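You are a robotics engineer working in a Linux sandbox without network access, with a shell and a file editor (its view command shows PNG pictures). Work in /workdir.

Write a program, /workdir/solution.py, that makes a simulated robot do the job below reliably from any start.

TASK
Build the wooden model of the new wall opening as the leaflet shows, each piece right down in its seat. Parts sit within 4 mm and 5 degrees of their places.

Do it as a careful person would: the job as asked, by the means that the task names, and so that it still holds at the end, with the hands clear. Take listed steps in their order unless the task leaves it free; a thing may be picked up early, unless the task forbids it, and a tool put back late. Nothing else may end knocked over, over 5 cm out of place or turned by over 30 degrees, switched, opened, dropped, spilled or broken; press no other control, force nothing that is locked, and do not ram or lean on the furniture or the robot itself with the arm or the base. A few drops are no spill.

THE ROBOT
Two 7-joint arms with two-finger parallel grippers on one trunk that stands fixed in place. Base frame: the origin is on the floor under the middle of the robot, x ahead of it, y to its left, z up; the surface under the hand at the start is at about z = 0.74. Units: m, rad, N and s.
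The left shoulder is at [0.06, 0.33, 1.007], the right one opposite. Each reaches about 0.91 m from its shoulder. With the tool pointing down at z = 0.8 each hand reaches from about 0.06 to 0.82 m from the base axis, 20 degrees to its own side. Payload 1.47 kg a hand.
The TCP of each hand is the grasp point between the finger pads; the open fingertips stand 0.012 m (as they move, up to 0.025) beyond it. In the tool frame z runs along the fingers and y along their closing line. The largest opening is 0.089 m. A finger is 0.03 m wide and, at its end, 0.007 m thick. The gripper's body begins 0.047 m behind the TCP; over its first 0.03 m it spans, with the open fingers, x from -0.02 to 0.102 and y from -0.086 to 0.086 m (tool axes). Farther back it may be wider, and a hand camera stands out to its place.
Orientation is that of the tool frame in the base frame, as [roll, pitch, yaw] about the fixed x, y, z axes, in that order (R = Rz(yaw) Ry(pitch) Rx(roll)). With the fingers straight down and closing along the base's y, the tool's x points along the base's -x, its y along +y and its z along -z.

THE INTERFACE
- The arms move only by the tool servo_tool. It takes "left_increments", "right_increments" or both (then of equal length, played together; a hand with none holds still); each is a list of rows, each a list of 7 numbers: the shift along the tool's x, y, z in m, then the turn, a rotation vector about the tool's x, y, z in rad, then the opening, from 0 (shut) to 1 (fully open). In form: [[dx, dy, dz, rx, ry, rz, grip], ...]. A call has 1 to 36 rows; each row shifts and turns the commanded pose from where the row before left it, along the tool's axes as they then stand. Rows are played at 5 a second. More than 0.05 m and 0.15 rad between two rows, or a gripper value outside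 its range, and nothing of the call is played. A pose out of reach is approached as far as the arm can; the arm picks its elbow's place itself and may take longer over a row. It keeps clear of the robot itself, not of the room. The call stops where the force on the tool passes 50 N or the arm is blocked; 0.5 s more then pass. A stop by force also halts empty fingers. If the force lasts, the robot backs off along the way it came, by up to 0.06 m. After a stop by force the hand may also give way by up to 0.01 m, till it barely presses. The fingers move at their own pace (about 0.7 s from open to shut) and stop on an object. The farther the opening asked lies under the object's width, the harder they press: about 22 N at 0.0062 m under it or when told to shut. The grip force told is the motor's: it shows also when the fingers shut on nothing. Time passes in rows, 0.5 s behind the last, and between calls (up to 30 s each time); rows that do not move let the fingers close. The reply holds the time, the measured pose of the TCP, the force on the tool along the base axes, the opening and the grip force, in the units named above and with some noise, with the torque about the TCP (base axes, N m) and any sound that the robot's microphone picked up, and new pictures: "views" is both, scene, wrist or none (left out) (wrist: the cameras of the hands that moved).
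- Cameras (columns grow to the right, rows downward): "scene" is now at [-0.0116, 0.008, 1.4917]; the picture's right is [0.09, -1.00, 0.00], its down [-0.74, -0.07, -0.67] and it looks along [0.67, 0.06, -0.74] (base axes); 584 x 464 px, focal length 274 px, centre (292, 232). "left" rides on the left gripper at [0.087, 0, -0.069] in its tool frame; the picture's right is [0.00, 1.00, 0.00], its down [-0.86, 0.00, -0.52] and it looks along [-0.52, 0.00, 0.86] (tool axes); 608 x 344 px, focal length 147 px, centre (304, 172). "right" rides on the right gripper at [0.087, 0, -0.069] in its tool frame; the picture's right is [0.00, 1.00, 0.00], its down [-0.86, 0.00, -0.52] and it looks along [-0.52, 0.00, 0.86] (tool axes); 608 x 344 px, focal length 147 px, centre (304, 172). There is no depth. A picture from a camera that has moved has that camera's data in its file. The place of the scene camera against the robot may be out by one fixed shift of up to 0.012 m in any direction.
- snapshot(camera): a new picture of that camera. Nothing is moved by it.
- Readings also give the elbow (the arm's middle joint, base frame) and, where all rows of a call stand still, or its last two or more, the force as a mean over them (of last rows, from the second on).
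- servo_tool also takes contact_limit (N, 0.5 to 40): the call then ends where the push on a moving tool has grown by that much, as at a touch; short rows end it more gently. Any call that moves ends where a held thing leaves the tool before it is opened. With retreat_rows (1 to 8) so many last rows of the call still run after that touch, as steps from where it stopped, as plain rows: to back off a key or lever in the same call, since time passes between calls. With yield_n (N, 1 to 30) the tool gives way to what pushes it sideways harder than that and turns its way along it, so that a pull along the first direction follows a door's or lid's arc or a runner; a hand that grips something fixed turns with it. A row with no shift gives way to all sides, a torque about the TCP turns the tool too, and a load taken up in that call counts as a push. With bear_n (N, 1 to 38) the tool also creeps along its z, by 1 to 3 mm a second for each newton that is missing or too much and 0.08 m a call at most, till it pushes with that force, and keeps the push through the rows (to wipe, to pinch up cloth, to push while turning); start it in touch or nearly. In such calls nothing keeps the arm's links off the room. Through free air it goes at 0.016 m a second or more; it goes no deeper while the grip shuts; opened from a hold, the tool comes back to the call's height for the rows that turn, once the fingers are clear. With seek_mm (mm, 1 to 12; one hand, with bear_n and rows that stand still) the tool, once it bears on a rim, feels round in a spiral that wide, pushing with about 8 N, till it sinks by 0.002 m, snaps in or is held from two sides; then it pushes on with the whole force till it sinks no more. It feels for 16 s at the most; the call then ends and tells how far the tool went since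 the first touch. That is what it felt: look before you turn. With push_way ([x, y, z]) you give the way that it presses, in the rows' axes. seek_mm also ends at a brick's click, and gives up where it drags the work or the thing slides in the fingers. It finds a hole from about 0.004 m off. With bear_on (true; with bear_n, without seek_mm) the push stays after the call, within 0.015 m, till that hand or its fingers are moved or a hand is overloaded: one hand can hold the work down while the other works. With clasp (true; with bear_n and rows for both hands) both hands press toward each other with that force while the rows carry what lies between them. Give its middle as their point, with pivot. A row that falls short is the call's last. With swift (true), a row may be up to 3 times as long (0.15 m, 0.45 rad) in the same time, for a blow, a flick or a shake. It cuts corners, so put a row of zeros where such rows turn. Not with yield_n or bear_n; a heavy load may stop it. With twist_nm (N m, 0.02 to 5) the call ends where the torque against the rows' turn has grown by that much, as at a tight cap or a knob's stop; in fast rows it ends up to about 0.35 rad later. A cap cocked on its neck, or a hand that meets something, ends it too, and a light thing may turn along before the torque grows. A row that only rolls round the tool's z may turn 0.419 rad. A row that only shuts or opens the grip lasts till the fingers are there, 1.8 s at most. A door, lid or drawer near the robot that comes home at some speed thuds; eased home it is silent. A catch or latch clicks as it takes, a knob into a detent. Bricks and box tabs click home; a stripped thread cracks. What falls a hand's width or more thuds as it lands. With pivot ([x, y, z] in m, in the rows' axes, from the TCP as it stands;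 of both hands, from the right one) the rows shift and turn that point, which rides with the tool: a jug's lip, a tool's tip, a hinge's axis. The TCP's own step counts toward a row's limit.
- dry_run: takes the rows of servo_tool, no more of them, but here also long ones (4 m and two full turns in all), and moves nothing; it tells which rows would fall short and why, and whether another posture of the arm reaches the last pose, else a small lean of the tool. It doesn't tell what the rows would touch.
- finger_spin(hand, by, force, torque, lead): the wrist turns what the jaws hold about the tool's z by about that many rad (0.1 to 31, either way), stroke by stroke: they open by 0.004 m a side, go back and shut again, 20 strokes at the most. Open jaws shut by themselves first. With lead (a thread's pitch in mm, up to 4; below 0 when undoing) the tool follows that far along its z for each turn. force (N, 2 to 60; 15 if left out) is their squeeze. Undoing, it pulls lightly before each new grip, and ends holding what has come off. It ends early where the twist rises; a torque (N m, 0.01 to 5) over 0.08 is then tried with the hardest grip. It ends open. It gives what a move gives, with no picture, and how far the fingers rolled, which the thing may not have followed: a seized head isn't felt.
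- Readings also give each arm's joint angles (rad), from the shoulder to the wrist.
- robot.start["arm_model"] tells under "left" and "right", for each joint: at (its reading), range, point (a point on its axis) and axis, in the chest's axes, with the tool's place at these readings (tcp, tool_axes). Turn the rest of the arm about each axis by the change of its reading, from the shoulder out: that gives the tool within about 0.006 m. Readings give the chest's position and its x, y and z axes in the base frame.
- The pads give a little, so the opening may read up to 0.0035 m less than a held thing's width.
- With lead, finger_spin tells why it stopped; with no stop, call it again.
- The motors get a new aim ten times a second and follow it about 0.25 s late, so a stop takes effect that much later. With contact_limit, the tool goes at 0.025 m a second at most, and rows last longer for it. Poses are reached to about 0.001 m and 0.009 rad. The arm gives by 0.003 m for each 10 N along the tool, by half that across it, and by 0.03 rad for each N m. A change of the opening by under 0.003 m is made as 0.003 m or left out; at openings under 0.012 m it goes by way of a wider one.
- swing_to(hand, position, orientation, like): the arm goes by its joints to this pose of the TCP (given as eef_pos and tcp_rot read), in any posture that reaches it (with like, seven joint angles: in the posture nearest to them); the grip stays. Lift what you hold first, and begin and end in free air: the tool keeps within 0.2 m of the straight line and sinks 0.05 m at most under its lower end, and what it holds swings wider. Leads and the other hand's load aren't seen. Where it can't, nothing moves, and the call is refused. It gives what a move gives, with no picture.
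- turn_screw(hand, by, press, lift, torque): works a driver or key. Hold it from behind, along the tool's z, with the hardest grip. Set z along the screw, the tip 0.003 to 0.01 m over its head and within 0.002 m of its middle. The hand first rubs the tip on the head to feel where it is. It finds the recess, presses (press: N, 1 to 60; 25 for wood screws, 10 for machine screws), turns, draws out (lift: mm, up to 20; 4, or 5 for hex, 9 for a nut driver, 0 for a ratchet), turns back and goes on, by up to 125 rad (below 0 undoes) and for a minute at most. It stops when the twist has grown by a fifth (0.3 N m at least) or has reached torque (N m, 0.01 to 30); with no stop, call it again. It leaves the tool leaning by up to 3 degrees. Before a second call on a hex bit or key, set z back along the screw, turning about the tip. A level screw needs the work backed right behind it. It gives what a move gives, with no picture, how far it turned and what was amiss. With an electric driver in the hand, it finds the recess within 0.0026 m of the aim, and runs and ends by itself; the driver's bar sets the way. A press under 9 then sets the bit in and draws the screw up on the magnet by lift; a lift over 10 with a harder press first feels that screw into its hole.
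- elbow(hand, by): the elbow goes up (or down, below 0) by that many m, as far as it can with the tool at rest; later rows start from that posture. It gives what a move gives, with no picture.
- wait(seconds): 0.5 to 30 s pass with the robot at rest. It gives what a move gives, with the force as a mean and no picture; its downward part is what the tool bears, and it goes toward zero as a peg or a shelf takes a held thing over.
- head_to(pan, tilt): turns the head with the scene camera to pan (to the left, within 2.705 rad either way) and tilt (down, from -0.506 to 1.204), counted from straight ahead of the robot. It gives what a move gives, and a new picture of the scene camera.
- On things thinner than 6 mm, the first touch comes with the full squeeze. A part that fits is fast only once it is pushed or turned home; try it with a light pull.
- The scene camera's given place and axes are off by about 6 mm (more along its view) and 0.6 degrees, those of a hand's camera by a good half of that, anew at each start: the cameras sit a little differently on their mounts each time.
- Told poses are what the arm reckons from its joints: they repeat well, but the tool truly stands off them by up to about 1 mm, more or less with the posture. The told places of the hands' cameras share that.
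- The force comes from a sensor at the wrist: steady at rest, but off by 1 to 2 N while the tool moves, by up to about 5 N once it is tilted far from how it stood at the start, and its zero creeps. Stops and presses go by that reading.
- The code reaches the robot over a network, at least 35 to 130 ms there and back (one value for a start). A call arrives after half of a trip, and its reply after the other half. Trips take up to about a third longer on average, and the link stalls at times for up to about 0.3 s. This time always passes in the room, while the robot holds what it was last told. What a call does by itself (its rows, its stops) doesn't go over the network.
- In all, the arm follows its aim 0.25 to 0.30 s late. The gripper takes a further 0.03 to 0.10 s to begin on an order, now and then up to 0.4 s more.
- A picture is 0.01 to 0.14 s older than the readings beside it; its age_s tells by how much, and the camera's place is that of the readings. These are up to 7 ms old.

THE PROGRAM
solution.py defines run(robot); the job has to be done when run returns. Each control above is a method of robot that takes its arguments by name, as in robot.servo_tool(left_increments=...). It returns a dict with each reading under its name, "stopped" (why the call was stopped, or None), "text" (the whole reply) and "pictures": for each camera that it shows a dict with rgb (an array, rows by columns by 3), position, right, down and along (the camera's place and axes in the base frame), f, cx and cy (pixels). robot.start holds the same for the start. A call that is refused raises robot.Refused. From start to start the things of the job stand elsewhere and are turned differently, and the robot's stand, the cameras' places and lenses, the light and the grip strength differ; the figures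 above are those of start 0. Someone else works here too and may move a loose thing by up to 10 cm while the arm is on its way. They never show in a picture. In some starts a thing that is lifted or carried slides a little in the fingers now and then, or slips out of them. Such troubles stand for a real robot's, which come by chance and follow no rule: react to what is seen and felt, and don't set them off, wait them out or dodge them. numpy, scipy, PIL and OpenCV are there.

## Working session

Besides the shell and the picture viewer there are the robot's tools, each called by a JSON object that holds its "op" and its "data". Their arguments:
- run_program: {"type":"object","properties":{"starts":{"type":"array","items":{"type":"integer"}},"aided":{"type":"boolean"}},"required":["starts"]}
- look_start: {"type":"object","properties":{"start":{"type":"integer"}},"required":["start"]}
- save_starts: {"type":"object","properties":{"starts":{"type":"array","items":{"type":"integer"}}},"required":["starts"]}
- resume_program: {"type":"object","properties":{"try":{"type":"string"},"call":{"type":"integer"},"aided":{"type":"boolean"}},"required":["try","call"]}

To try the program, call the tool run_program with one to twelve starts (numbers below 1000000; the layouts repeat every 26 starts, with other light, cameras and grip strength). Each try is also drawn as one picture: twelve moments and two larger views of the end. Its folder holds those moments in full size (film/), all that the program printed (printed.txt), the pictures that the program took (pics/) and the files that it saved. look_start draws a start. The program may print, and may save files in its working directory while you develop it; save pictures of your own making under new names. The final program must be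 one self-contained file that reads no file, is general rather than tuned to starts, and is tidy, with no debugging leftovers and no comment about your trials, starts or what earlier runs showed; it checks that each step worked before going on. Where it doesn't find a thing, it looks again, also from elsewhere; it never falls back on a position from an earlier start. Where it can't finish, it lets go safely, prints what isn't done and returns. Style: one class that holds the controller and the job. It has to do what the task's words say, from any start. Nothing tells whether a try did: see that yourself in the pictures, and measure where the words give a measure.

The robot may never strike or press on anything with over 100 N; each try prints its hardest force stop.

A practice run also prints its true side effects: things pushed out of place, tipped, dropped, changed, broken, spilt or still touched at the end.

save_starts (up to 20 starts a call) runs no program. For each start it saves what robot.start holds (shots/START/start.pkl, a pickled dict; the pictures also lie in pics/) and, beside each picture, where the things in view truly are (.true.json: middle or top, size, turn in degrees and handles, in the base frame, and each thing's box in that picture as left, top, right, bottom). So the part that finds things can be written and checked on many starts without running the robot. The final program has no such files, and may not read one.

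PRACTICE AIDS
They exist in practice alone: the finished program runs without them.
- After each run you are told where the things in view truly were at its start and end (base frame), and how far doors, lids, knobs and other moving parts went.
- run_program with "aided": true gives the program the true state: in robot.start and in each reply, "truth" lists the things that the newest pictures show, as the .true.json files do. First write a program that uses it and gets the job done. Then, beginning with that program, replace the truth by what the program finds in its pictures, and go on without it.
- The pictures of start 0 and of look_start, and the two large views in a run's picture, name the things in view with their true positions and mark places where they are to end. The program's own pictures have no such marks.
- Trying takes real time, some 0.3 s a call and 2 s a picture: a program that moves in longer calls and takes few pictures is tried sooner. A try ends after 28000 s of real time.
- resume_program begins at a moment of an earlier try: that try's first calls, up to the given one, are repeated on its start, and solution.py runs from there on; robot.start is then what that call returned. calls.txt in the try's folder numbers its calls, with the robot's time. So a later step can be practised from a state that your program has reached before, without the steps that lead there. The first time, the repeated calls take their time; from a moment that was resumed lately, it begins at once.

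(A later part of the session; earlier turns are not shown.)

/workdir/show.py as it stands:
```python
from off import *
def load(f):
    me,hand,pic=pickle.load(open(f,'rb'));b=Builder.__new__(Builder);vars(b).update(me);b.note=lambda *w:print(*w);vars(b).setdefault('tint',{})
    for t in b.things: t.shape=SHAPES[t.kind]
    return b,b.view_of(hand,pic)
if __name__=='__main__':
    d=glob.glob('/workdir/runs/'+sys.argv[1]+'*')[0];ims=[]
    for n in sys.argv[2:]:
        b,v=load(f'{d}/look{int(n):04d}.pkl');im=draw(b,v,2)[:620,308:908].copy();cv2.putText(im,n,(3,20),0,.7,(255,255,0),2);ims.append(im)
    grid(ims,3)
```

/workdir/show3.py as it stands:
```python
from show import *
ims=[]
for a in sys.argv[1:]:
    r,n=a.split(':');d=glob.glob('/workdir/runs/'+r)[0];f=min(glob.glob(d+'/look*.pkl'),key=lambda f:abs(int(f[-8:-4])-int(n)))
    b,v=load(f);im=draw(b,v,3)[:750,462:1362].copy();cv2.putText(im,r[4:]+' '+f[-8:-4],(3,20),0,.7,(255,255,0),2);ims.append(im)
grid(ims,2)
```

```bash
cd /workdir && cat runs/018_start10/log.txt | grep -v "steer\|route\|drag\|stand" | cut -c1-170 | awk '{ $1=$1; print }' | sed -n 12,62p; echo; cat runs/018_start9/log.txt | grep -n "TROUBLE\|put down\|locate\|hand over\|seen\|seat err" | cut -c1-170
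```

```text
20 49.4 survey 0.86 {'left': array([ 0.002, -0.001, 0.007, 0.007, -0.01 , 0.002]), 'right': array([-0. , -0.004, 0.002, -0.006, -0.003, 0.005])}
20 49.4 calibration [-0.4 0.51] [0.233 0.489]
20 49.4 take plate right 0.94 0.20 0.00 [0. 0. 0.03]
24 82.0 confirm plate 0.73 0.73 [0.33 0.024] 0
26 86.1 shut 32.00 [-0.6 -0.3 2.3]
27 88.0 put down [ 0.35 -0.44 0.74]
29 94.4 truth plate 14 held [-0.5 -0.1 0.2] tilt 0 dyaw 0.0
31 96.0 truth plate 14 held [-0.6 -0.5 -0. ] tilt 0 dyaw 0.0
33 97.5 truth plate 14 held [-0.1 0.2 -0.4] tilt 0 dyaw 0.0
33 97.5 slide 0.88 0.97 [1. 0.] 3
33 97.5 grip 0.86 [-0.8 -0.2 0.1] [-1. 4. 3.]
35 101.4 STOP stopped in row 7 (right hand): touch
35 101.4 down 0.20 [-0.3 0.2 -0.3] True
38 104.5 confirm plate 0.92 0.92 [0.601 0.535] 1
38 104.5 take joist left 0.32 0.10 0.00 [0. 0. 0.029]
43 116.7 confirm joist 0.88 0.88 [-0.419 0.479] 2
45 120.7 shut 10.00 [-0.2 -0.1 0.2]
46 122.7 put down [0.39 0.36 0.74]
48 127.2 truth joist 16 held [0.7 0.4 0.4] tilt 0 dyaw -0.0
50 128.8 truth joist 16 held [ 0.9 -0.5 0.6] tilt 0 dyaw -0.0
52 130.4 truth joist 16 held [ 0.7 -0.2 0.1] tilt 0 dyaw 0.1
52 130.4 slide 0.52 0.99 [2. 5.] -107
52 130.4 grip 0.80 [-0.3 0.5 -4.4] [-111. -0. -7.]
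54 133.7 STOP stopped in row 6 (left hand): touch
54 133.7 down 1.80 [0.5 0.2 1. ] True
57 136.8 confirm joist 0.94 0.94 [-1.274 -0.104] 12
57 136.8 take joist right 0.49 0.20 0.00 [0. 0. 0.03]
62 150.3 confirm joist 0.87 0.87 [ 0.515 -1.259] 1
64 154.1 shut 10.00 [ 0.3 -0.4 0.1]
65 156.1 put down [ 0.43 -0.48 0.74]
71 167.1 slide 0.70 0.85 [3. 2.] -44
71 167.1 grip 0.85 [-1.1 2. -1.6] [-49. -0. 3.]
73 170.4 STOP stopped in row 5 (right hand): touch
73 170.4 down 1.50 [-0.1 0. -0.3] True
76 173.6 confirm joist 0.93 0.93 [-0.563 0.944] -1
76 173.6 pull right 3.49 [-0.07 0.069 0.22 ] 0.00 [-0.406 -0.028 0. ]
80 182.4 confirm base 0.93 0.93 [ 0.033 -0.798] 1
107 218.8 truth base 1 [ 3.6 0.2 -0.1] tilt 0 dyaw -2.0
107 218.8 confirm base 0.95 0.96 [ 4.055 -0.72 ] -29
107 218.8 take jack right 1.10 0.50 0.00 [0. 0. 0.128]
111 229.6 confirm rack 0.81 0.81 [ 0.386 -0.141] 2
111 229.6 refine jack 0.26 57.00 [-0.1 -0.1 0. ] [5. 4. 4.]
113 232.3 truth jack 9 [-3.9 64.7 0.1] tilt 0 dyaw 0.3
119 241.1 rod 0.46444806 [ 0.587 -0.235 0.818] [ 0.05 0. -0.999]
119 241.1 locate jack 66.53 0.71 [ 0.59 -0.235 0.815] [ 0.001 -0.005 1. ]
119 241.1 sits jack [-284.749 -173.737 0.443] [ -5.324 -1.838 114.004]
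119 241.1 sits jack [-134.749 -173.737 0.443] [ -5.324 -1.838 114.004]
119 241.1 take jack right 0.98 0.51 0.00 [0. 0. 0.128]
121 245.5 confirm jack 0.26 0.24 [0.043 0.533] -34
129 258.5 rod 0.4908953 [ 0.59 -0.235 0.824] [0. 0. 1.]
129 258.5 locate jack 63.74 0.69 [ 0.589 -0.235 0.814] [-0. 0.003 1. ]

39:  29   94.3 put down [0.39 0.4  0.74]
81:  69  167.5 put down [ 0.39 -0.48  0.74]
259: 213  368.9 TROUBLE the right hand was stopped while lining up
368: 299  498.3 put down [0.531 0.385 0.746]
378: 309  515.3 TROUBLE the long won't go into its seat
388: 318  531.0 locate long 146.92 0.90 [0.459 0.307 0.749] [-0.  1.  0.]
401: 326  547.8 hand over 1.20 [[ 0.    -0.775 -0.632]
406: 329  559.8 seen 0.93 [0.752 1.044 1.434] [ 6.752 -0.212  4.188]
1089: 821 1269.1 seat errors 2/0 2/0 58/0 2/0 2/0 2/0 47/0 2/0 2/0 1/0 2/0 1/0 2/0 2/0 3/0 2/0 53/0
```

```bash
cd /workdir && export OMP_NUM_THREADS=1 OPENBLAS_NUM_THREADS=1 && python show3.py 018_start10:111 018_start14:73 018_start7:132 018_start7:352 && ls runs/018_start9/film | head -20
```

```text
00_0s.png
01_39s.png
02_105s.png
03_161s.png
04_230s.png
05_318s.png
06_488s.png
07_670s.png
08_871s.png
09_1020s.png
10_1191s.png
11_1269s.png
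```

View /workdir/runs/018_start9/film.png

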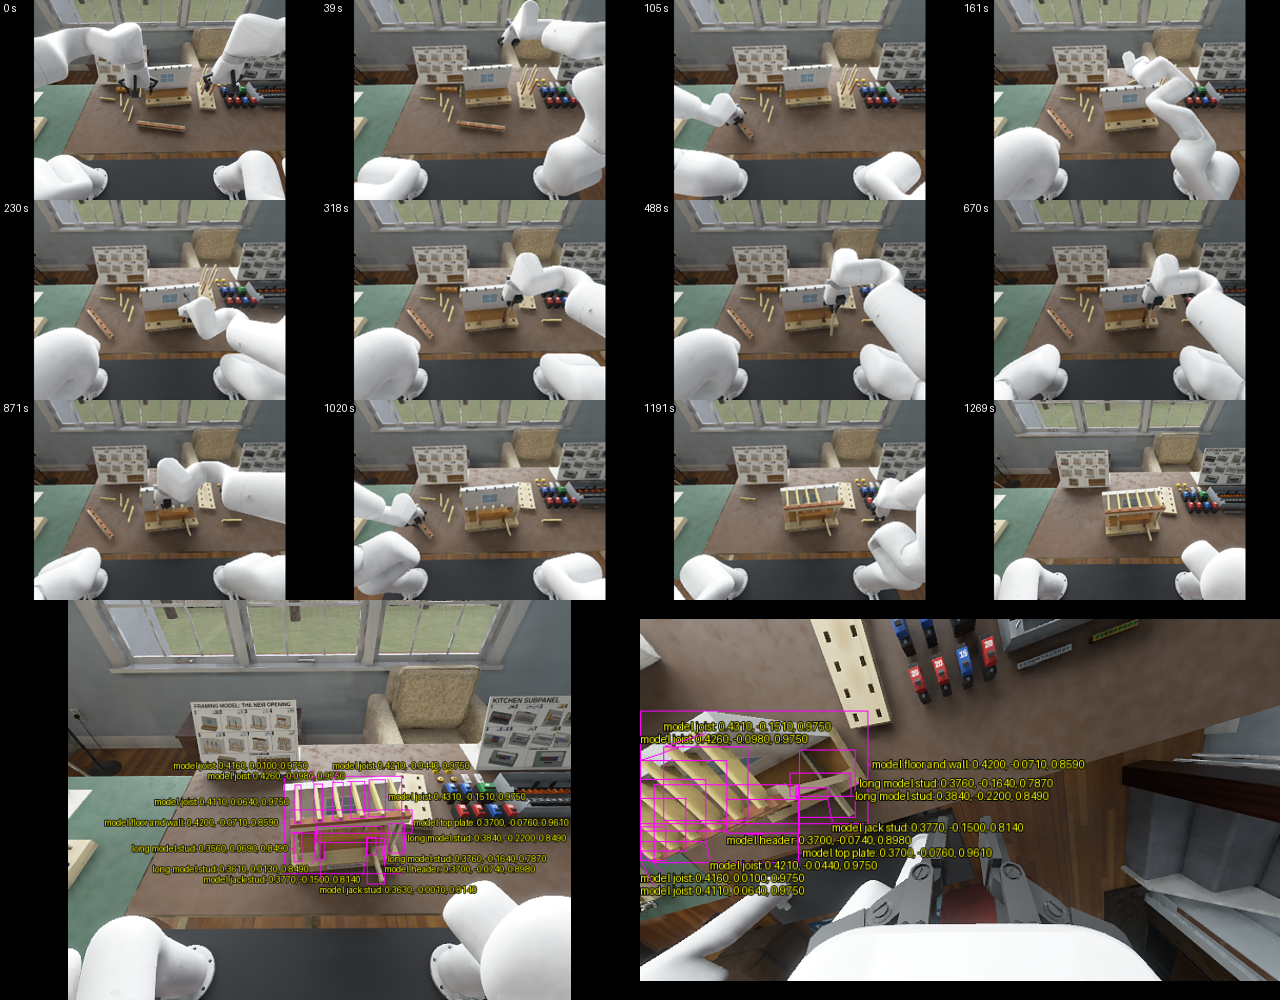

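```bash
cd /workdir && cat runs/018_start9/log.txt | grep -v "steer\|route\|drag\|stand" | cut -c1-150 | awk '{ $1=$1; print }' | awk '$1>=150 && $1<=262' | grep -v "confirm base" | head -120; echo ...; cat runs/018_start9/log.txt | tail -36 | cut -c1-120
```

```text
151 294.1 STOP stopped in row 7 (right hand): touch
151 294.1 down 34.50 [-0.3 -0.2 0.5] True
154 299.2 truth long 11 held [-3.9 -0.4 -1.2] tilt 1 dyaw 0.0
156 300.8 truth long 11 held [-4.1 -1.4 -1.2] tilt 1 dyaw 0.0
158 302.4 truth long 11 held [-3.7 -1. -0.6] tilt 1 dyaw 0.0
158 302.4 slide 0.67 1.00 [1. 0.] 24
158 302.4 grip 0.86 [-0.3 4.7 0. ] [22. -0. 0.]
160 305.7 STOP stopped in row 7 (right hand): touch
160 305.7 down 34.20 [-0.5 -0.2 0.8] True
163 310.7 truth long 11 held [-6.4 -1.2 -0.7] tilt 3 dyaw -0.6
165 312.3 truth long 11 held [-6.2 -1.8 -0.6] tilt 3 dyaw -0.6
167 313.9 truth long 11 held [-6.2 -1.4 -1. ] tilt 3 dyaw -0.6
167 313.9 slide 0.68 1.05 [ 2. -1.] 23
167 313.9 grip 0.70 [-0.5 5.9 1.3] [23. 1. 0.]
170 318.1 STOP stopped in row 7 (right hand): touch
170 318.1 down 35.50 [-0.5 -0.5 0.9] True
173 323.1 truth long 11 held [-10. -2.7 -2.5] tilt 4 dyaw -0.5
175 324.7 truth long 11 held [-10.4 -2.6 -2. ] tilt 4 dyaw -0.5
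177 326.3 truth long 11 held [-10.3 -2.2 -2. ] tilt 4 dyaw -0.5
177 326.3 slide 0.88 1.02 [1. 0.] 19
177 326.3 grip 0.64 [-0.4 3.1 0.1] [15. 0. 1.]
179 329.6 STOP stopped in row 6 (right hand): touch
179 329.6 down 35.40 [-0.2 -0.2 0.5] True
182 334.7 truth long 11 held [-11.5 -3.1 -1.8] tilt 5 dyaw -0.9
184 336.3 truth long 11 held [-11.6 -3.6 -2.2] tilt 5 dyaw -0.9
186 337.9 truth long 11 held [-12.1 -3.4 -2.1] tilt 5 dyaw -0.9
186 337.9 slide 0.77 1.01 [ 2. -1.] 18
186 337.9 grip 0.74 [-1.4 5. 1.5] [16. 6. 1.]
188 341.1 STOP stopped in row 5 (right hand): touch
188 341.1 down 36.40 [-0.3 -0.1 0.8] True
191 345.9 truth long 11 held [-15.6 -4.2 -2.9] tilt 6 dyaw -0.5
193 347.5 truth long 11 held [-15.1 -3.7 -3.1] tilt 6 dyaw -0.5
195 349.1 truth long 11 held [-14.5 -4.2 -2.9] tilt 6 dyaw -0.5
195 349.1 slide 0.61 0.99 [ 6. -4.] 8
195 349.1 grip 0.69 [-0.3 6.5 4. ] [9. 0. 0.]
196 351.0 STOP stopped in row 4 (right hand): touch
201 356.0 STOP stopped in row 6 (right hand): touch
201 356.0 down 39.80 [-0.1 0.1 -0.2] True
204 360.8 truth long 11 held [-20.6 -4.9 -6.2] tilt 6 dyaw -0.7
206 362.4 truth long 11 held [-20.9 -4.4 -5.9] tilt 6 dyaw -0.7
208 364.0 truth long 11 held [-20.3 -5. -5.6] tilt 6 dyaw -0.7
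208 364.0 slide 0.56 1.04 [ 3. -2.] 18
208 364.0 grip 0.49 [0.1 6. 2.4] [19. 0. -1.]
209 365.8 STOP stopped in row 4 (right hand): touch
213 368.9 SHORT [[0.362, -0.166, 0.96]] [ 0.367 -0.165 0.974] time_s: 368.9 left_eef_pos: [0.3003, 0.5405, 1.139] left_tcp_rot: [3.138, -0.201, 0.2
213 368.9 TROUBLE the right hand was stopped while lining up
214 370.7 SHORT [[0.367, -0.165, 1.004]] [ 0.362 -0.167 0.99 ] time_s: 370.7 left_eef_pos: [0.3004, 0.5403, 1.139] left_tcp_rot: [3.138, -0.201, 0.
216 372.3 truth long 11 held [-22.9 -4.4 -7.3] tilt 6 dyaw -0.7
218 373.9 truth long 11 held [-23.3 -4.6 -7.8] tilt 6 dyaw -0.7
220 375.5 truth long 11 held [-23.4 -5.4 -8.1] tilt 6 dyaw -0.7
220 375.5 slide 0.34 1.01 [ 6. -2.] 85
220 375.5 grip 0.57 [ 0.1 20.8 4. ] [86. -0. 1.]
223 382.2 STOP stopped in row 19 (right hand): touch
223 382.2 down 3.00 [-0.1 -0.1 0.5] True
226 388.4 truth long 11 held [-35.2 -6.3 -8.5] tilt 11 dyaw -0.6
228 390.0 truth long 11 held [-36.2 -6.5 -8.2] tilt 11 dyaw -0.6
230 391.6 truth long 11 held [-35.2 -6.2 -8.9] tilt 11 dyaw -0.6
230 391.6 slide 0.71 0.95 [ 4. -2.] 19
230 391.6 grip 0.39 [-1.1 6.4 1.9] [16. 4. 2.]
233 398.0 STOP stopped in row 18 (right hand): touch
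233 398.0 down 4.10 [-0.1 0. 1.1] True
236 404.2 truth long 11 held [-40.5 -7.7 -9.6] tilt 12 dyaw -0.6
238 405.8 truth long 11 held [-40.6 -7.6 -10.2] tilt 12 dyaw -0.6
240 407.4 truth long 11 held [-40.1 -7.4 -9.7] tilt 12 dyaw -0.6
240 407.4 slide 0.69 0.97 [ 4. -2.] 10
240 407.4 grip 0.29 [-0. 5.2 1.9] [10. -1. -0.]
242 412.9 STOP stopped in row 17 (right hand): touch
242 412.9 down 5.30 [ 0.1 -0.2 0.9] True
245 419.1 truth long 11 held [-45.3 -8.4 -11.3] tilt 13 dyaw -0.6
247 420.7 truth long 11 held [-45. -7.5 -11.1] tilt 13 dyaw -0.6
249 422.3 truth long 11 held [-45.4 -7.6 -11.2] tilt 13 dyaw -0.6
249 422.3 slide 0.69 0.87 [ 4. -2.] 12
249 422.3 grip 0.28 [-0. 5.8 1.9] [13. 0. -1.]
251 427.7 STOP stopped in row 17 (right hand): touch
251 427.7 down 6.10 [ 0. -0.1 0.8] True
254 433.7 truth long 11 held [-50.2 -8.1 -12.3] tilt 14 dyaw 0.1
256 435.3 truth long 11 held [-50.1 -8.6 -12.6] tilt 14 dyaw 0.1
258 436.9 truth long 11 held [-49.9 -8.7 -12. ] tilt 14 dyaw 0.1
258 436.9 slide 0.65 0.82 [ 3. -1.] 15
258 436.9 grip 0.34 [-0.7 6. 1.3] [18. 3. 0.]
...
 819 1265.3 refine joist 0.71 160.99 [ 0.2 -1.5  0. ] [  3. -12.  -2.]
 819 1265.3 sits joist [ 0.085 -1.529  0.008] [  2.566 -12.271  -2.194]
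 819 1265.3 refine joist 0.82 183.00 [-0.  -1.2 -0.2] [  6. -12.   6.]
 819 1265.3 sits joist [-0.162 -1.231 -0.16 ] [  5.763 -11.953   6.23 ]
 819 1265.3 refine joist 0.81 204.00 [ 0.3 -0.4 -0.2] [ 5.  1. -5.]
 819 1265.3 sits joist [ 0.274 -0.496 -0.205] [ 4.926  1.14  -4.664]
 819 1265.3 refine joist 0.78 192.00 [ 0.  -0.3  0.1] [-2.  7.  4.]
 819 1265.3 sits joist [ 0.107 -0.316  0.145] [-2.037  6.773  3.901]
 819 1265.3 refine joist 0.76 233.00 [ 0.1 -0.4  0.2] [ 3. -2.  2.]
 819 1265.3 sits joist [ 0.06  -0.465  0.223] [ 2.923 -2.257  2.006]
 819 1265.3 refine joist 0.72 292.00 [ 0.3 -0.7  0.5] [1. 4. 5.]
 819 1265.3 sits joist [ 0.344 -0.746  0.53 ] [0.833 3.909 4.754]
 819 1265.3 refine plate 0.84 444.94 [ 0.3 -0.5  0.3] [ 2. -1. -6.]
 819 1265.3 sits plate [ 0.328 -0.561  0.342] [ 2.395 -0.824 -5.665]
 819 1265.3 refine long 0.81 121.00 [0.3 0.  0. ] [ 2. -1. -9.]
 819 1265.3 sits long [ 0.186 -0.219 -0.   ] [ 2.241 -1.082 -8.949]
 819 1265.3 refine long 0.79 57.00 [-0.4 -0.2 -0. ] [ 5. -7. 12.]
 819 1265.3 sits long [-1.082 -0.67  -0.004] [ 4.764 -6.805 11.759]
 819 1265.3 refine short 0.51 10.00 [-0.9 -0.   0. ] [  1.  -9. -13.]
 819 1265.3 sits short [-1.173 -0.059 -0.001] [  0.508  -8.809 -13.279]
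 819 1265.3 refine short 0.64 10.00 [-0.8  0.4 -0. ] [-3. -5. -9.]
 819 1265.3 sits short [-0.931  0.45  -0.   ] [-2.609 -5.35  -9.058]
 819 1265.3 refine short 0.60 17.00 [-0.7  0.3  0. ] [-2. -6. -3.]
 819 1265.3 sits short [-0.798  0.381 -0.   ] [-1.94  -5.549 -2.539]
 819 1265.3 refine header 0.64 137.00 [-1.7 -0.1  0.3] [-0.  1. -3.]
 819 1265.3 sits header [-1.644 -0.099  0.294] [-0.041  1.049 -3.068]
 819 1265.3 refine long 0.72 56.00 [-0.  -0.3 -0. ] [ 8. -4. -9.]
 819 1265.3 sits long [-0.449 -1.21  -0.005] [ 8.457 -3.824 -8.942]
 819 1265.3 refine long 0.58 71.00 [-0.6  0.8  0. ] [  2. -12.  -3.]
 819 1265.3 sits long [-1.869  0.586 -0.008] [  1.673 -12.492  -2.984]
 819 1265.3 refine jack 0.72 83.00 [ 0.2 -0.3  0. ] [  4.   2. -11.]
 819 1265.3 sits jack [ 0.349 -0.618 -0.001] [  3.91    1.736 -10.963]
 819 1265.3 refine jack 0.69 100.00 [ 0.3  0.2 -0. ] [-7.  1.  7.]
 819 1265.3 sits jack [ 0.309  0.685 -0.002] [-7.049  0.636  6.975]
 819 1265.3 route 1 0.03
 821 1269.1 seat errors 2/0 2/0 58/0 2/0 2/0 2/0 47/0 2/0 2/0 1/0 2/0 1/0 2/0 2/0 3/0 2/0 53/0
```

View /workdir/v/a.png

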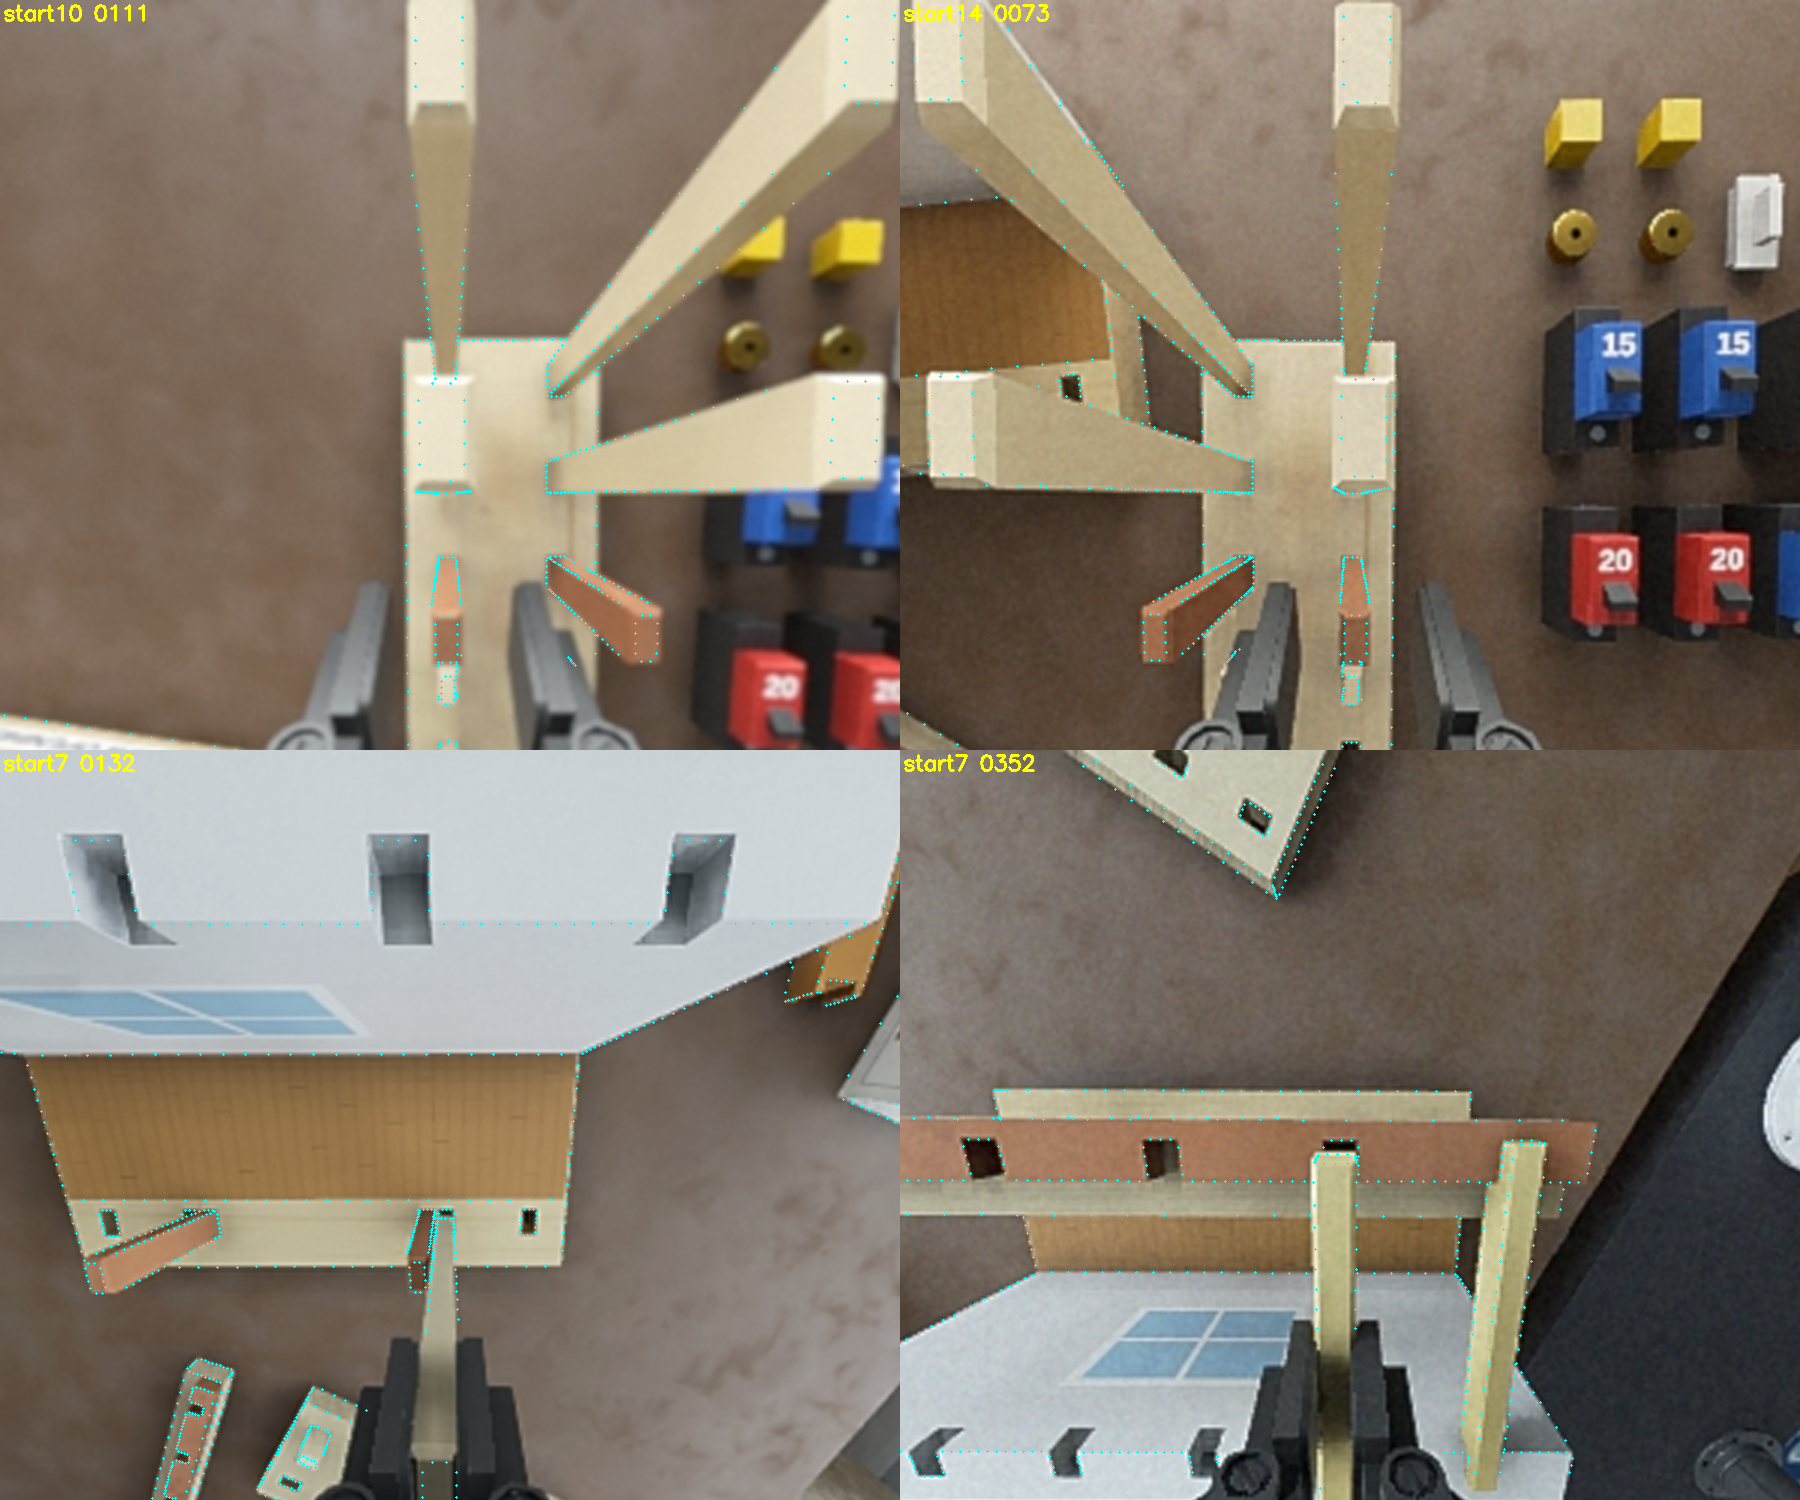

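```bash
cd /workdir && cat runs/018_start9/log.txt | grep -v "steer\|route\|drag\|stand" | cut -c1-130 | awk '{ $1=$1; print }' | awk '$1>=309 && $1<=470' | grep -v "confirm base\|STOP\|slide" | awk '!/truth/ || (++n%3==0)' | head -100
```

```text
309 515.3 TROUBLE the long won't go into its seat
318 531.0 rod 0.5303175 [0.459 0.306 0.752] [-0.722 -0.689 -0.066]
318 531.0 rod 0.42021093 [0.296 0.56 0.956] [ 0.577 -0.577 0.577]
318 531.0 rod 0.28445596 [0.385 0.296 0.92 ] [ 0.342 0. -0.94 ]
318 531.0 locate long 146.92 0.90 [0.459 0.307 0.749] [-0. 1. 0.]
318 531.0 sits long [ 459.212 -124.739 -100.778] [1502.944 538.333 538.264]
318 531.0 sits long [ 283.213 -124.739 -100.778] [1502.944 538.333 538.264]
318 531.0 sits long [ 516.212 -124.739 -100.778] [1502.944 538.333 538.264]
318 531.0 sits long [ 226.214 -124.739 -100.778] [1502.944 538.333 538.264]
318 531.0 take long left 2.00 0.00 0.00 [-0. 0.02 0.105]
322 541.2 confirm long 0.81 0.81 [-0.299 -0.288] 2
325 545.8 shut 9.90 [-0.5 0.6 0.8]
326 547.8 hand over 1.20 [[ 0. -0.775 -0.632]
329 559.8 truth long 22 held [-0.1 -2.6 2.3] tilt 141 dyaw 0.2
329 559.8 seen 0.93 [0.752 1.044 1.434] [ 6.752 -0.212 4.188]
332 564.5 shut 9.90 [-1.9 0.2 -0.1]
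341 584.0 truth long 22 held [-0.8 0.2 2.2] tilt 180 dyaw 0.4
341 584.0 grip 0.92 [-1.1 4.7 2.3] [18. 1. 0.]
343 587.9 down 33.40 [-0.2 -0.1 0.3] True
350 596.1 truth long 22 held [-2.9 -1.2 -0.4] tilt 178 dyaw 0.5
350 596.1 grip 0.84 [-0.5 5. 1.3] [19. 2. 0.]
353 600.3 down 34.30 [-0.3 -0.1 -0.1] True
360 608.6 truth long 22 held [-6.2 -1.7 -1.5] tilt 177 dyaw -0.1
360 608.6 grip 0.62 [-0.9 4.8 3.6] [3. 3. 1.]
366 614.9 down 38.10 [0.1 0.2 0.9] True
373 622.9 truth long 22 held [-10.9 -3.3 -4.4] tilt 176 dyaw -0.5
373 622.9 grip 0.71 [-1.7 7.3 1.4] [31. 7. 1.]
379 629.1 down 38.80 [-0.6 -0.4 0.9] True
386 637.3 truth long 22 held [-15.1 -4.5 -5.2] tilt 175 dyaw -0.6
386 637.3 grip 0.68 [-0.1 2.7 0.1] [11. 1. 0.]
392 643.6 down 38.50 [-0.2 -0.4 0.1] True
399 651.6 truth long 22 held [-17.3 -4.6 -5. ] tilt 173 dyaw -0.3
399 651.6 grip 0.60 [0.1 8.2 1.6] [29. -0. -1.]
405 657.8 down 38.90 [-0.3 -0.3 0.4] True
412 665.8 truth long 22 held [-22.5 -5.3 -6. ] tilt 172 dyaw 0.3
412 665.8 grip 0.55 [-0.2 4.5 1.4] [13. 1. -0.]
418 675.2 down 1.50 [-0.5 -0.2 0.2] True
419 676.2 EXTRA {'heard': 'thud'}
421 678.4 refine long 0.52 54.00 [1.1 0.1 0. ] [ -5. -7. -13.]
421 678.4 sits long [0.508 0.544 1.571] [ -4.554 -6.829 -12.66 ]
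421 678.4 take long right 0.06 0.20 0.00 [0. 0. 0.198]
425 685.4 truth jack 9 [-1.5 -3. -0.6] tilt 0 dyaw -0.9
425 685.4 confirm rack 0.96 0.96 [ 0.556 -0.079] 6
425 685.4 refine long 0.92 59.00 [0.1 0. 0. ] [3. 0. 1.]
427 689.2 shut 9.90 [-0.3 -0.2 -0.2]
434 701.1 truth long 10 held [-1.5 0.2 0.1] tilt 0 dyaw 0.3
434 701.1 grip 0.96 [-0.5 0.1 0.2] [ 0. -0. 0.]
434 701.1 search base 0.92 [ 0.422 -0.07 ]
438 704.8 truth long 10 held [-2. -0.4 -0.7] tilt 0 dyaw -0.2
440 706.4 grip 0.91 [ 0.1 -0.2 1.2] [-5. 0. 0.]
446 715.5 down 1.50 [-0.4 -0.2 0.2] True
449 718.7 refine long 0.92 75.00 [-0.4 0.1 0. ] [ -0. 1. -18.]
449 718.7 sits long [-0.273 0.081 0.029] [ -0.011 0.927 -17.663]
449 718.7 take header left 0.24 0.20 0.00 [0. 0. 0.03]
452 729.1 truth long 22 [ -4.5 -1.8 -62.4] tilt 90 dyaw 1.4
452 729.1 confirm header 0.95 0.95 [0.209 0.014] 0
455 733.5 shut 28.10 [0.1 0.4 0.2]
462 743.6 truth header 15 held [ 0. -1.2 0.2] tilt 0 dyaw -0.4
462 743.6 grip 0.91 [ 0. -0. 0.8] [-0. -1. 1.]
462 743.6 refine long 0.50 4.00 [-0.1 -0. -0. ] [ 0. -9. -0.]
462 743.6 refine long 0.00 0.00 [0. 0. 0.] [0. 0. 0.]
464 751.6 down 0.40 [-0.3 0.2 3.3] False
467 754.8 refine header 0.86 106.00 [-1.1 -0.4 -0.8] [ 0. -10. -4.]
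467 754.8 sits header [-1.278 -0.38 -0.79 ] [ 0.371 -10.394 -4.233]
467 754.8 take short right 0.79 0.10 0.00 [0. 0. 0.053]
```

```bash
cd /workdir && cat runs/018_start11/log.txt | grep -v "steer\|route\|drag\|stand" | cut -c1-140 | awk '{ $1=$1; print }' | grep -v "confirm base\|STOP.*touch\|slide\| grip " | awk '!/truth/ || (++n%3==0)' | awk '$1>=300' | head -150
```

```text
300 522.6 shut 9.90 [0.5 0.2 0.6]
307 534.8 truth long 11 held [ 1.2 -0.7 0.8] tilt 0 dyaw -0.6
313 541.8 down 33.50 [0.4 0.4 1. ] True
320 551.0 truth long 11 held [-5.9 0.8 1. ] tilt 4 dyaw -0.6
324 556.6 down 33.80 [0.5 0.5 0.8] True
331 564.5 truth long 11 held [-6.4 -0.5 1.1] tilt 5 dyaw -0.6
335 569.5 down 36.60 [0.8 0.4 0.6] True
342 576.1 truth long 11 held [-9. 0.5 -2.4] tilt 5 dyaw -0.4
344 579.6 down 38.80 [0.3 0.2 0.8] True
351 586.4 truth long 11 held [-18.1 0.9 -4.6] tilt 9 dyaw -0.5
354 593.4 down 0.40 [-0.3 0. 5. ] False
357 596.9 refine long 0.71 75.00 [ 1.1 0.1 -0. ] [-1. -0. 9.]
357 596.9 sits long [1.067 0.192 1.57 ] [-0.916 -0.331 8.679]
357 596.9 take plate right 0.77 0.50 0.00 [0. 0. 0.032]
361 608.0 confirm plate 0.89 0.89 [-0.887 1.333] 0
364 612.8 shut 31.90 [-0.1 -0.5 -0.2]
366 617.8 TROUBLE the plate slipped out of the right hand
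374 631.5 rod 0.68251324 [ 0.502 -0.202 0.767] [0.122 0.992 0.02 ]
374 631.5 rod 0.41693452 [ 0.489 -0.217 0.806] [ 0.123 0.894 -0.431]
374 631.5 rod 0.40777838 [ 0.492 -0.221 0.806] [ 0.053 -0.904 -0.425]
374 631.5 locate plate 284.07 0.81 [ 0.501 -0.2 0.756] [-0. 1. -0.]
374 631.5 sits plate [ 126.681 -181.937 -207.52 ] [1569.473 -76.591 -76.804]
374 631.5 take plate left 2.16 0.25 0.00 [-0.006 0.013 0.017]
379 655.2 truth plate 22 [ 7.4 -1.3 -3. ] tilt 135 dyaw 0.0
379 655.2 confirm plate 0.57 0.57 [ 1.773 -1.293] -2
381 659.1 shut 32.30 [-0.4 0.1 1.4]
382 661.1 hand over 1.94 [[-0.355 -0.649 -0.673]
[ 0.346 0.025 1.018]] [0.039 0. 0.032]
385 671.0 seen 0.29 [ 2.099 6.576 -2.122] [257.811 -42.211 -4.483]
385 671.0 TROUBLE the plate is not in the left hand as it should be
387 675.4 hand over 2.05 [[-0.389 -0.712 -0.585]
[ 0.344 0.025 1.118]] [0.039 0. 0.032]
391 688.7 seen 0.57 [0.79 5.12 0.896] [200.247 17.442 -4.105]
394 695.8 shut 41.40 [-0.2 -0.8 0.2]
394 695.8 TROUBLE the fingers missed the plate
397 701.2 put down [ 0.401 -0.11 0.769]
400 710.6 truth plate 22 held [-3.4 2.6 -3.8] tilt 94 dyaw 1.2
406 717.6 down -2.00 [-0.3 -0.5 1.2] False
409 720.8 truth plate 22 [-2. 2. -5.6] tilt 90 dyaw 1.3
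409 720.8 confirm plate 0.40 0.68 [-2.424 -1.834] 24
409 720.8 take plate left 2.08 0.25 0.00 [-0.006 0.009 0.009]
413 732.8 confirm plate 0.66 0.67 [-0.131 -0.151] 0
416 738.2 shut 32.30 [-0.9 -0.1 -0.5]
417 740.2 hand over 1.94 [[-0.355 -0.65 -0.673]
[ 0.344 0.023 1.016]] [0.039 0. 0.032]
420 748.7 seen 0.41 [-3.626 -6.406 -0.157] [-77.014 -22.388 -0.621]
422 753.3 shut 32.70 [-0.9 -0.7 0.5]
427 763.9 truth plate 22 held [-0.3 -1.1 -1.2] tilt 5 dyaw -0.8
431 767.3 refine long 0.00 0.00 [0. 0. 0.] [0. 0. 0.]
431 767.3 refine long 0.00 0.00 [0. 0. 0.] [0. 0. 0.]
431 767.3 refine long 0.00 0.00 [0. 0. 0.] [0. 0. 0.]
431 767.3 refine long 0.00 0.00 [0. 0. 0.] [0. 0. 0.]
437 775.4 down -0.90 [0.2 0.3 2.6] False
440 778.6 truth long 11 [ -1.3 -2.8 -61.7] tilt 90 dyaw 1.5
440 778.6 search base 0.97 [ 0.739 -0.083]
440 778.6 take joist left 0.37 0.50 0.00 [0. 0. 0.032]
443 788.1 truth long 11 [ -2.5 -1.5 -62. ] tilt 90 dyaw 1.4
443 788.1 confirm joist 0.92 0.92 [ 0.536 -0.207] 5
445 792.2 shut 9.90 [-0.5 0.3 0.3]
452 801.4 truth joist 21 held [ 0.2 -0.2 0.4] tilt 0 dyaw 0.2
452 801.4 refine plate 0.38 135.00 [ 0.9 -0. 0.2] [ 0. -1. -1.]
454 806.6 down 0.80 [-0.1 1.1 2. ] True
455 807.6 EXTRA {'heard': 'thud'}
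457 809.8 truth joist 16 [ 2.5 131.8 13.9] tilt 82 dyaw -20.5
457 809.8 refine joist 0.34 61.05 [-1.5 -0.9 0.3] [ 1. -0. -22.]
457 809.8 TROUBLE the joist is not down in its seat
465 822.4 rod 0.5472899 [0.597 0.027 0.765] [0.835 0.389 0.389]
465 822.4 rod 0.5401231 [0.63 0.045 0.8 ] [ 0.1 0. -0.995]
465 822.4 rod 0.527256 [0.602 0.022 0.799] [-0.499 -0.437 -0.749]
465 822.4 locate joist 81.83 0.76 [0.607 0.023 0.768] [-0.926 0.378 0.017]
465 822.4 sits joist [ -33.419 140.73 -206.773] [ 1857.675 90.978 -1714.324]
465 822.4 sits joist [ 20.581 140.73 -206.773] [ 1857.675 90.978 -1714.324]
465 822.4 sits joist [ 74.581 140.73 -206.773] [ 1857.675 90.978 -1714.324]
465 822.4 sits joist [ 128.581 140.73 -206.773] [ 1857.675 90.978 -1714.324]
465 822.4 sits joist [ 182.581 140.73 -206.773] [ 1857.675 90.978 -1714.324]
465 822.4 sits joist [ 236.581 140.73 -206.773] [ 1857.675 90.978 -1714.324]
465 822.4 take joist right 2.18 0.25 0.00 [-0.015 -0.03 0.011]
468 836.4 truth joist 23 [ 2. 0.6 -3.3] tilt 82 dyaw -24.9
468 836.4 confirm joist 0.76 0.77 [0.655 0.048] -8
471 840.8 shut 22.80 [0.2 0.4 0.3]
472 842.8 hand over 1.70 [[ 0.328 0.6 -0.729]
[ 0.355 -0.023 1.009]] [0. 0.016 0.032]
475 851.2 seen 0.82 [ 1.543 -0.08 -0.443] [ 5.169 26.262 -84.343]
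479 858.5 shut 10.30 [-1.3 -0.4 -0.9]
484 871.6 truth joist 23 held [0.3 0.2 0.1] tilt 1 dyaw -0.1
488 874.9 refine plate 0.20 157.00 [0.3 1.3 0. ] [-3. -1. -5.]
490 880.0 down -2.30 [-2. 1.8 1.3] False
493 883.2 truth long 11 [ -2.2 1.1 -62.2] tilt 90 dyaw 0.4
493 883.2 refine joist 0.39 62.00 [-1.1 -0.9 -0. ] [ 1. -0. -14.]
493 883.2 sits joist [-1.152 -0.882 -0.02 ] [ 1.4 -0.335 -14.436]
493 883.2 take joist left 0.61 0.60 0.00 [0. 0. 0.032]
497 895.5 truth long 11 [ -2.4 1.1 -62.3] tilt 90 dyaw 0.5
497 895.5 confirm joist 0.88 0.88 [ 0.976 -0.571] 5
499 899.3 shut 9.90 [-2.3 -0.8 -0.5]
502 909.1 truth joist 16 held [-0.4 0.4 -0.6] tilt 0 dyaw -0.3
506 912.6 refine plate 0.18 95.00 [-0.2 -0.4 0.4] [-0. -0. 2.]
508 918.3 down -1.60 [-1.7 0.4 2.5] False
511 922.3 truth long 11 [ -2.4 0.9 -62.3] tilt 90 dyaw 0.4
511 922.3 truth joist 16 [-0.7 0.2 -5.3] tilt 6 dyaw 0.4
511 922.3 refine joist 0.85 61.59 [ 0.1 0.5 -0.8] [ 8. -0. 3.]
511 922.3 sits joist [ 0.05 0.418 -0.789] [ 8.493 -0.072 3.402]
511 922.3 take joist right 0.29 0.50 0.00 [0. 0. 0.032]
516 939.5 truth joist 23 [ 12.4 -10.7 -95.3] tilt 61 dyaw -2.6
516 939.5 confirm joist 0.91 0.94 [-0.49 0.672] 5
519 944.3 shut 9.90 [0.3 0.5 0.7]
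524 952.2 truth joist 18 held [ 0.4 -0.8 -0.2] tilt 1 dyaw 0.2
526 953.9 refine plate 0.31 75.00 [-2.3 1.4 -0.7] [1. 2. 2.]
528 959.0 down 0.70 [-1.4 -0.1 4.6] False
531 962.6 truth joist 23 [ 13. -12.1 -95.4] tilt 61 dyaw -2.6
531 962.6 refine joist 0.69 79.29 [-0.9 -0.1 -0. ] [ 1. -1. -7.]
531 962.6 sits joist [-0.865 -0.115 -0.037] [ 0.97 -0.649 -7.25 ]
531 962.6 take joist left 2.20 0.70 0.00 [0. 0.032 0.032]
536 976.1 truth plate 22 [ 49.8 -1.5 -157.9] tilt 177 dyaw 3.4
536 976.1 truth joist 16 [ 0.4 -0.2 -5.4] tilt 6 dyaw 0.4
536 976.1 confirm joist 0.94 0.94 [-0.1 0.388] 4
538 980.1 shut 9.90 [1.6 0.9 0.6]
543 990.3 truth joist 20 held [0.6 0.5 1.3] tilt 0 dyaw -0.6
545 992.0 refine plate 0.14 119.00 [ 1. -0.2 0.5] [ 0. -1. 7.]
547 996.9 down -2.30 [-1.9 0.7 0.2] False
550 1000.9 truth plate 22 [ 48.9 -1.1 -157.8] tilt 177 dyaw 3.4
550 1000.9 truth joist 16 [-0.4 0.2 -5.3] tilt 6 dyaw 0.4
550 1000.9 refine joist 0.42 62.00 [ 0.3 -1.6 -1.4] [-0. -0. 3.]
550 1000.9 sits joist [ 0.281 -1.558 -1.411] [-0.044 -0.042 2.655]
550 1000.9 take joist right 2.13 0.30 0.00 [0. 0. 0.031]
555 1015.4 truth plate 22 [ 48.8 -0.9 -157.7] tilt 177 dyaw 3.4
555 1015.4 truth joist 16 [-0.6 0.4 -5.2] tilt 6 dyaw 0.4
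555 1015.4 confirm joist 0.82 0.93 [-1.616 0.115] -3
557 1019.2 shut 9.90 [0.1 0.3 0.3]
564 1031.4 refine plate 0.29 67.00 [ 0.8 0.7 -0.4] [-0. -1. -0.]
570 1039.5 down 0.20 [-0.2 0.5 3. ] False
573 1042.7 truth plate 22 [ 49.6 -1.9 -157.7] tilt 177 dyaw 3.4
573 1042.7 truth joist 16 [ 0.2 -0.5 -5.2] tilt 6 dyaw 0.4
573 1042.7 refine joist 0.55 78.14 [-1.5 0.3 -0.2] [ -0. 1. -26.]
573 1042.7 sits joist [-1.503 0.312 -0.247] [ -0.415 0.879 -26.174]
573 1042.7 take joist left 0.41 0.20 0.00 [0. 0. 0.03]
576 1053.5 truth plate 22 [ 49.2 -2.1 -157.7] tilt 177 dyaw 3.4
576 1053.5 truth joist 16 [-0.2 -0.8 -5.2] tilt 6 dyaw 0.4
576 1053.5 confirm joist 0.90 0.90 [-0.282 -0.84 ] -1
578 1057.6 shut 9.90 [ 0.4 0.5 -0.2]
579 1059.6 put down [0.47 0.24 0.74]
580 1065.1 TROUBLE the joist slipped out of the left hand
588 1077.9 rod 0.65068597 [0.469 0.28 0.754] [ 0.336 -0.94 0.067]
588 1077.9 rod 0.6223084 [0.462 0.264 0.764] [ 0.291 -0.874 -0.389]
588 1077.9 rod 0.56946063 [0.461 0.279 0.771] [ 0.328 -0.786 0.524]
588 1077.9 locate joist 159.98 0.96 [0.467 0.277 0.745] [ 1. 0. -0.]
588 1077.9 sits joist [-483.274 -290.926 -230.343] [ -891.157 -1380.541 -891.132]
Traceback (most recent call last):
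File "solution.py", line 1800, in run
try: b.build()
~~~~~~~^^
```

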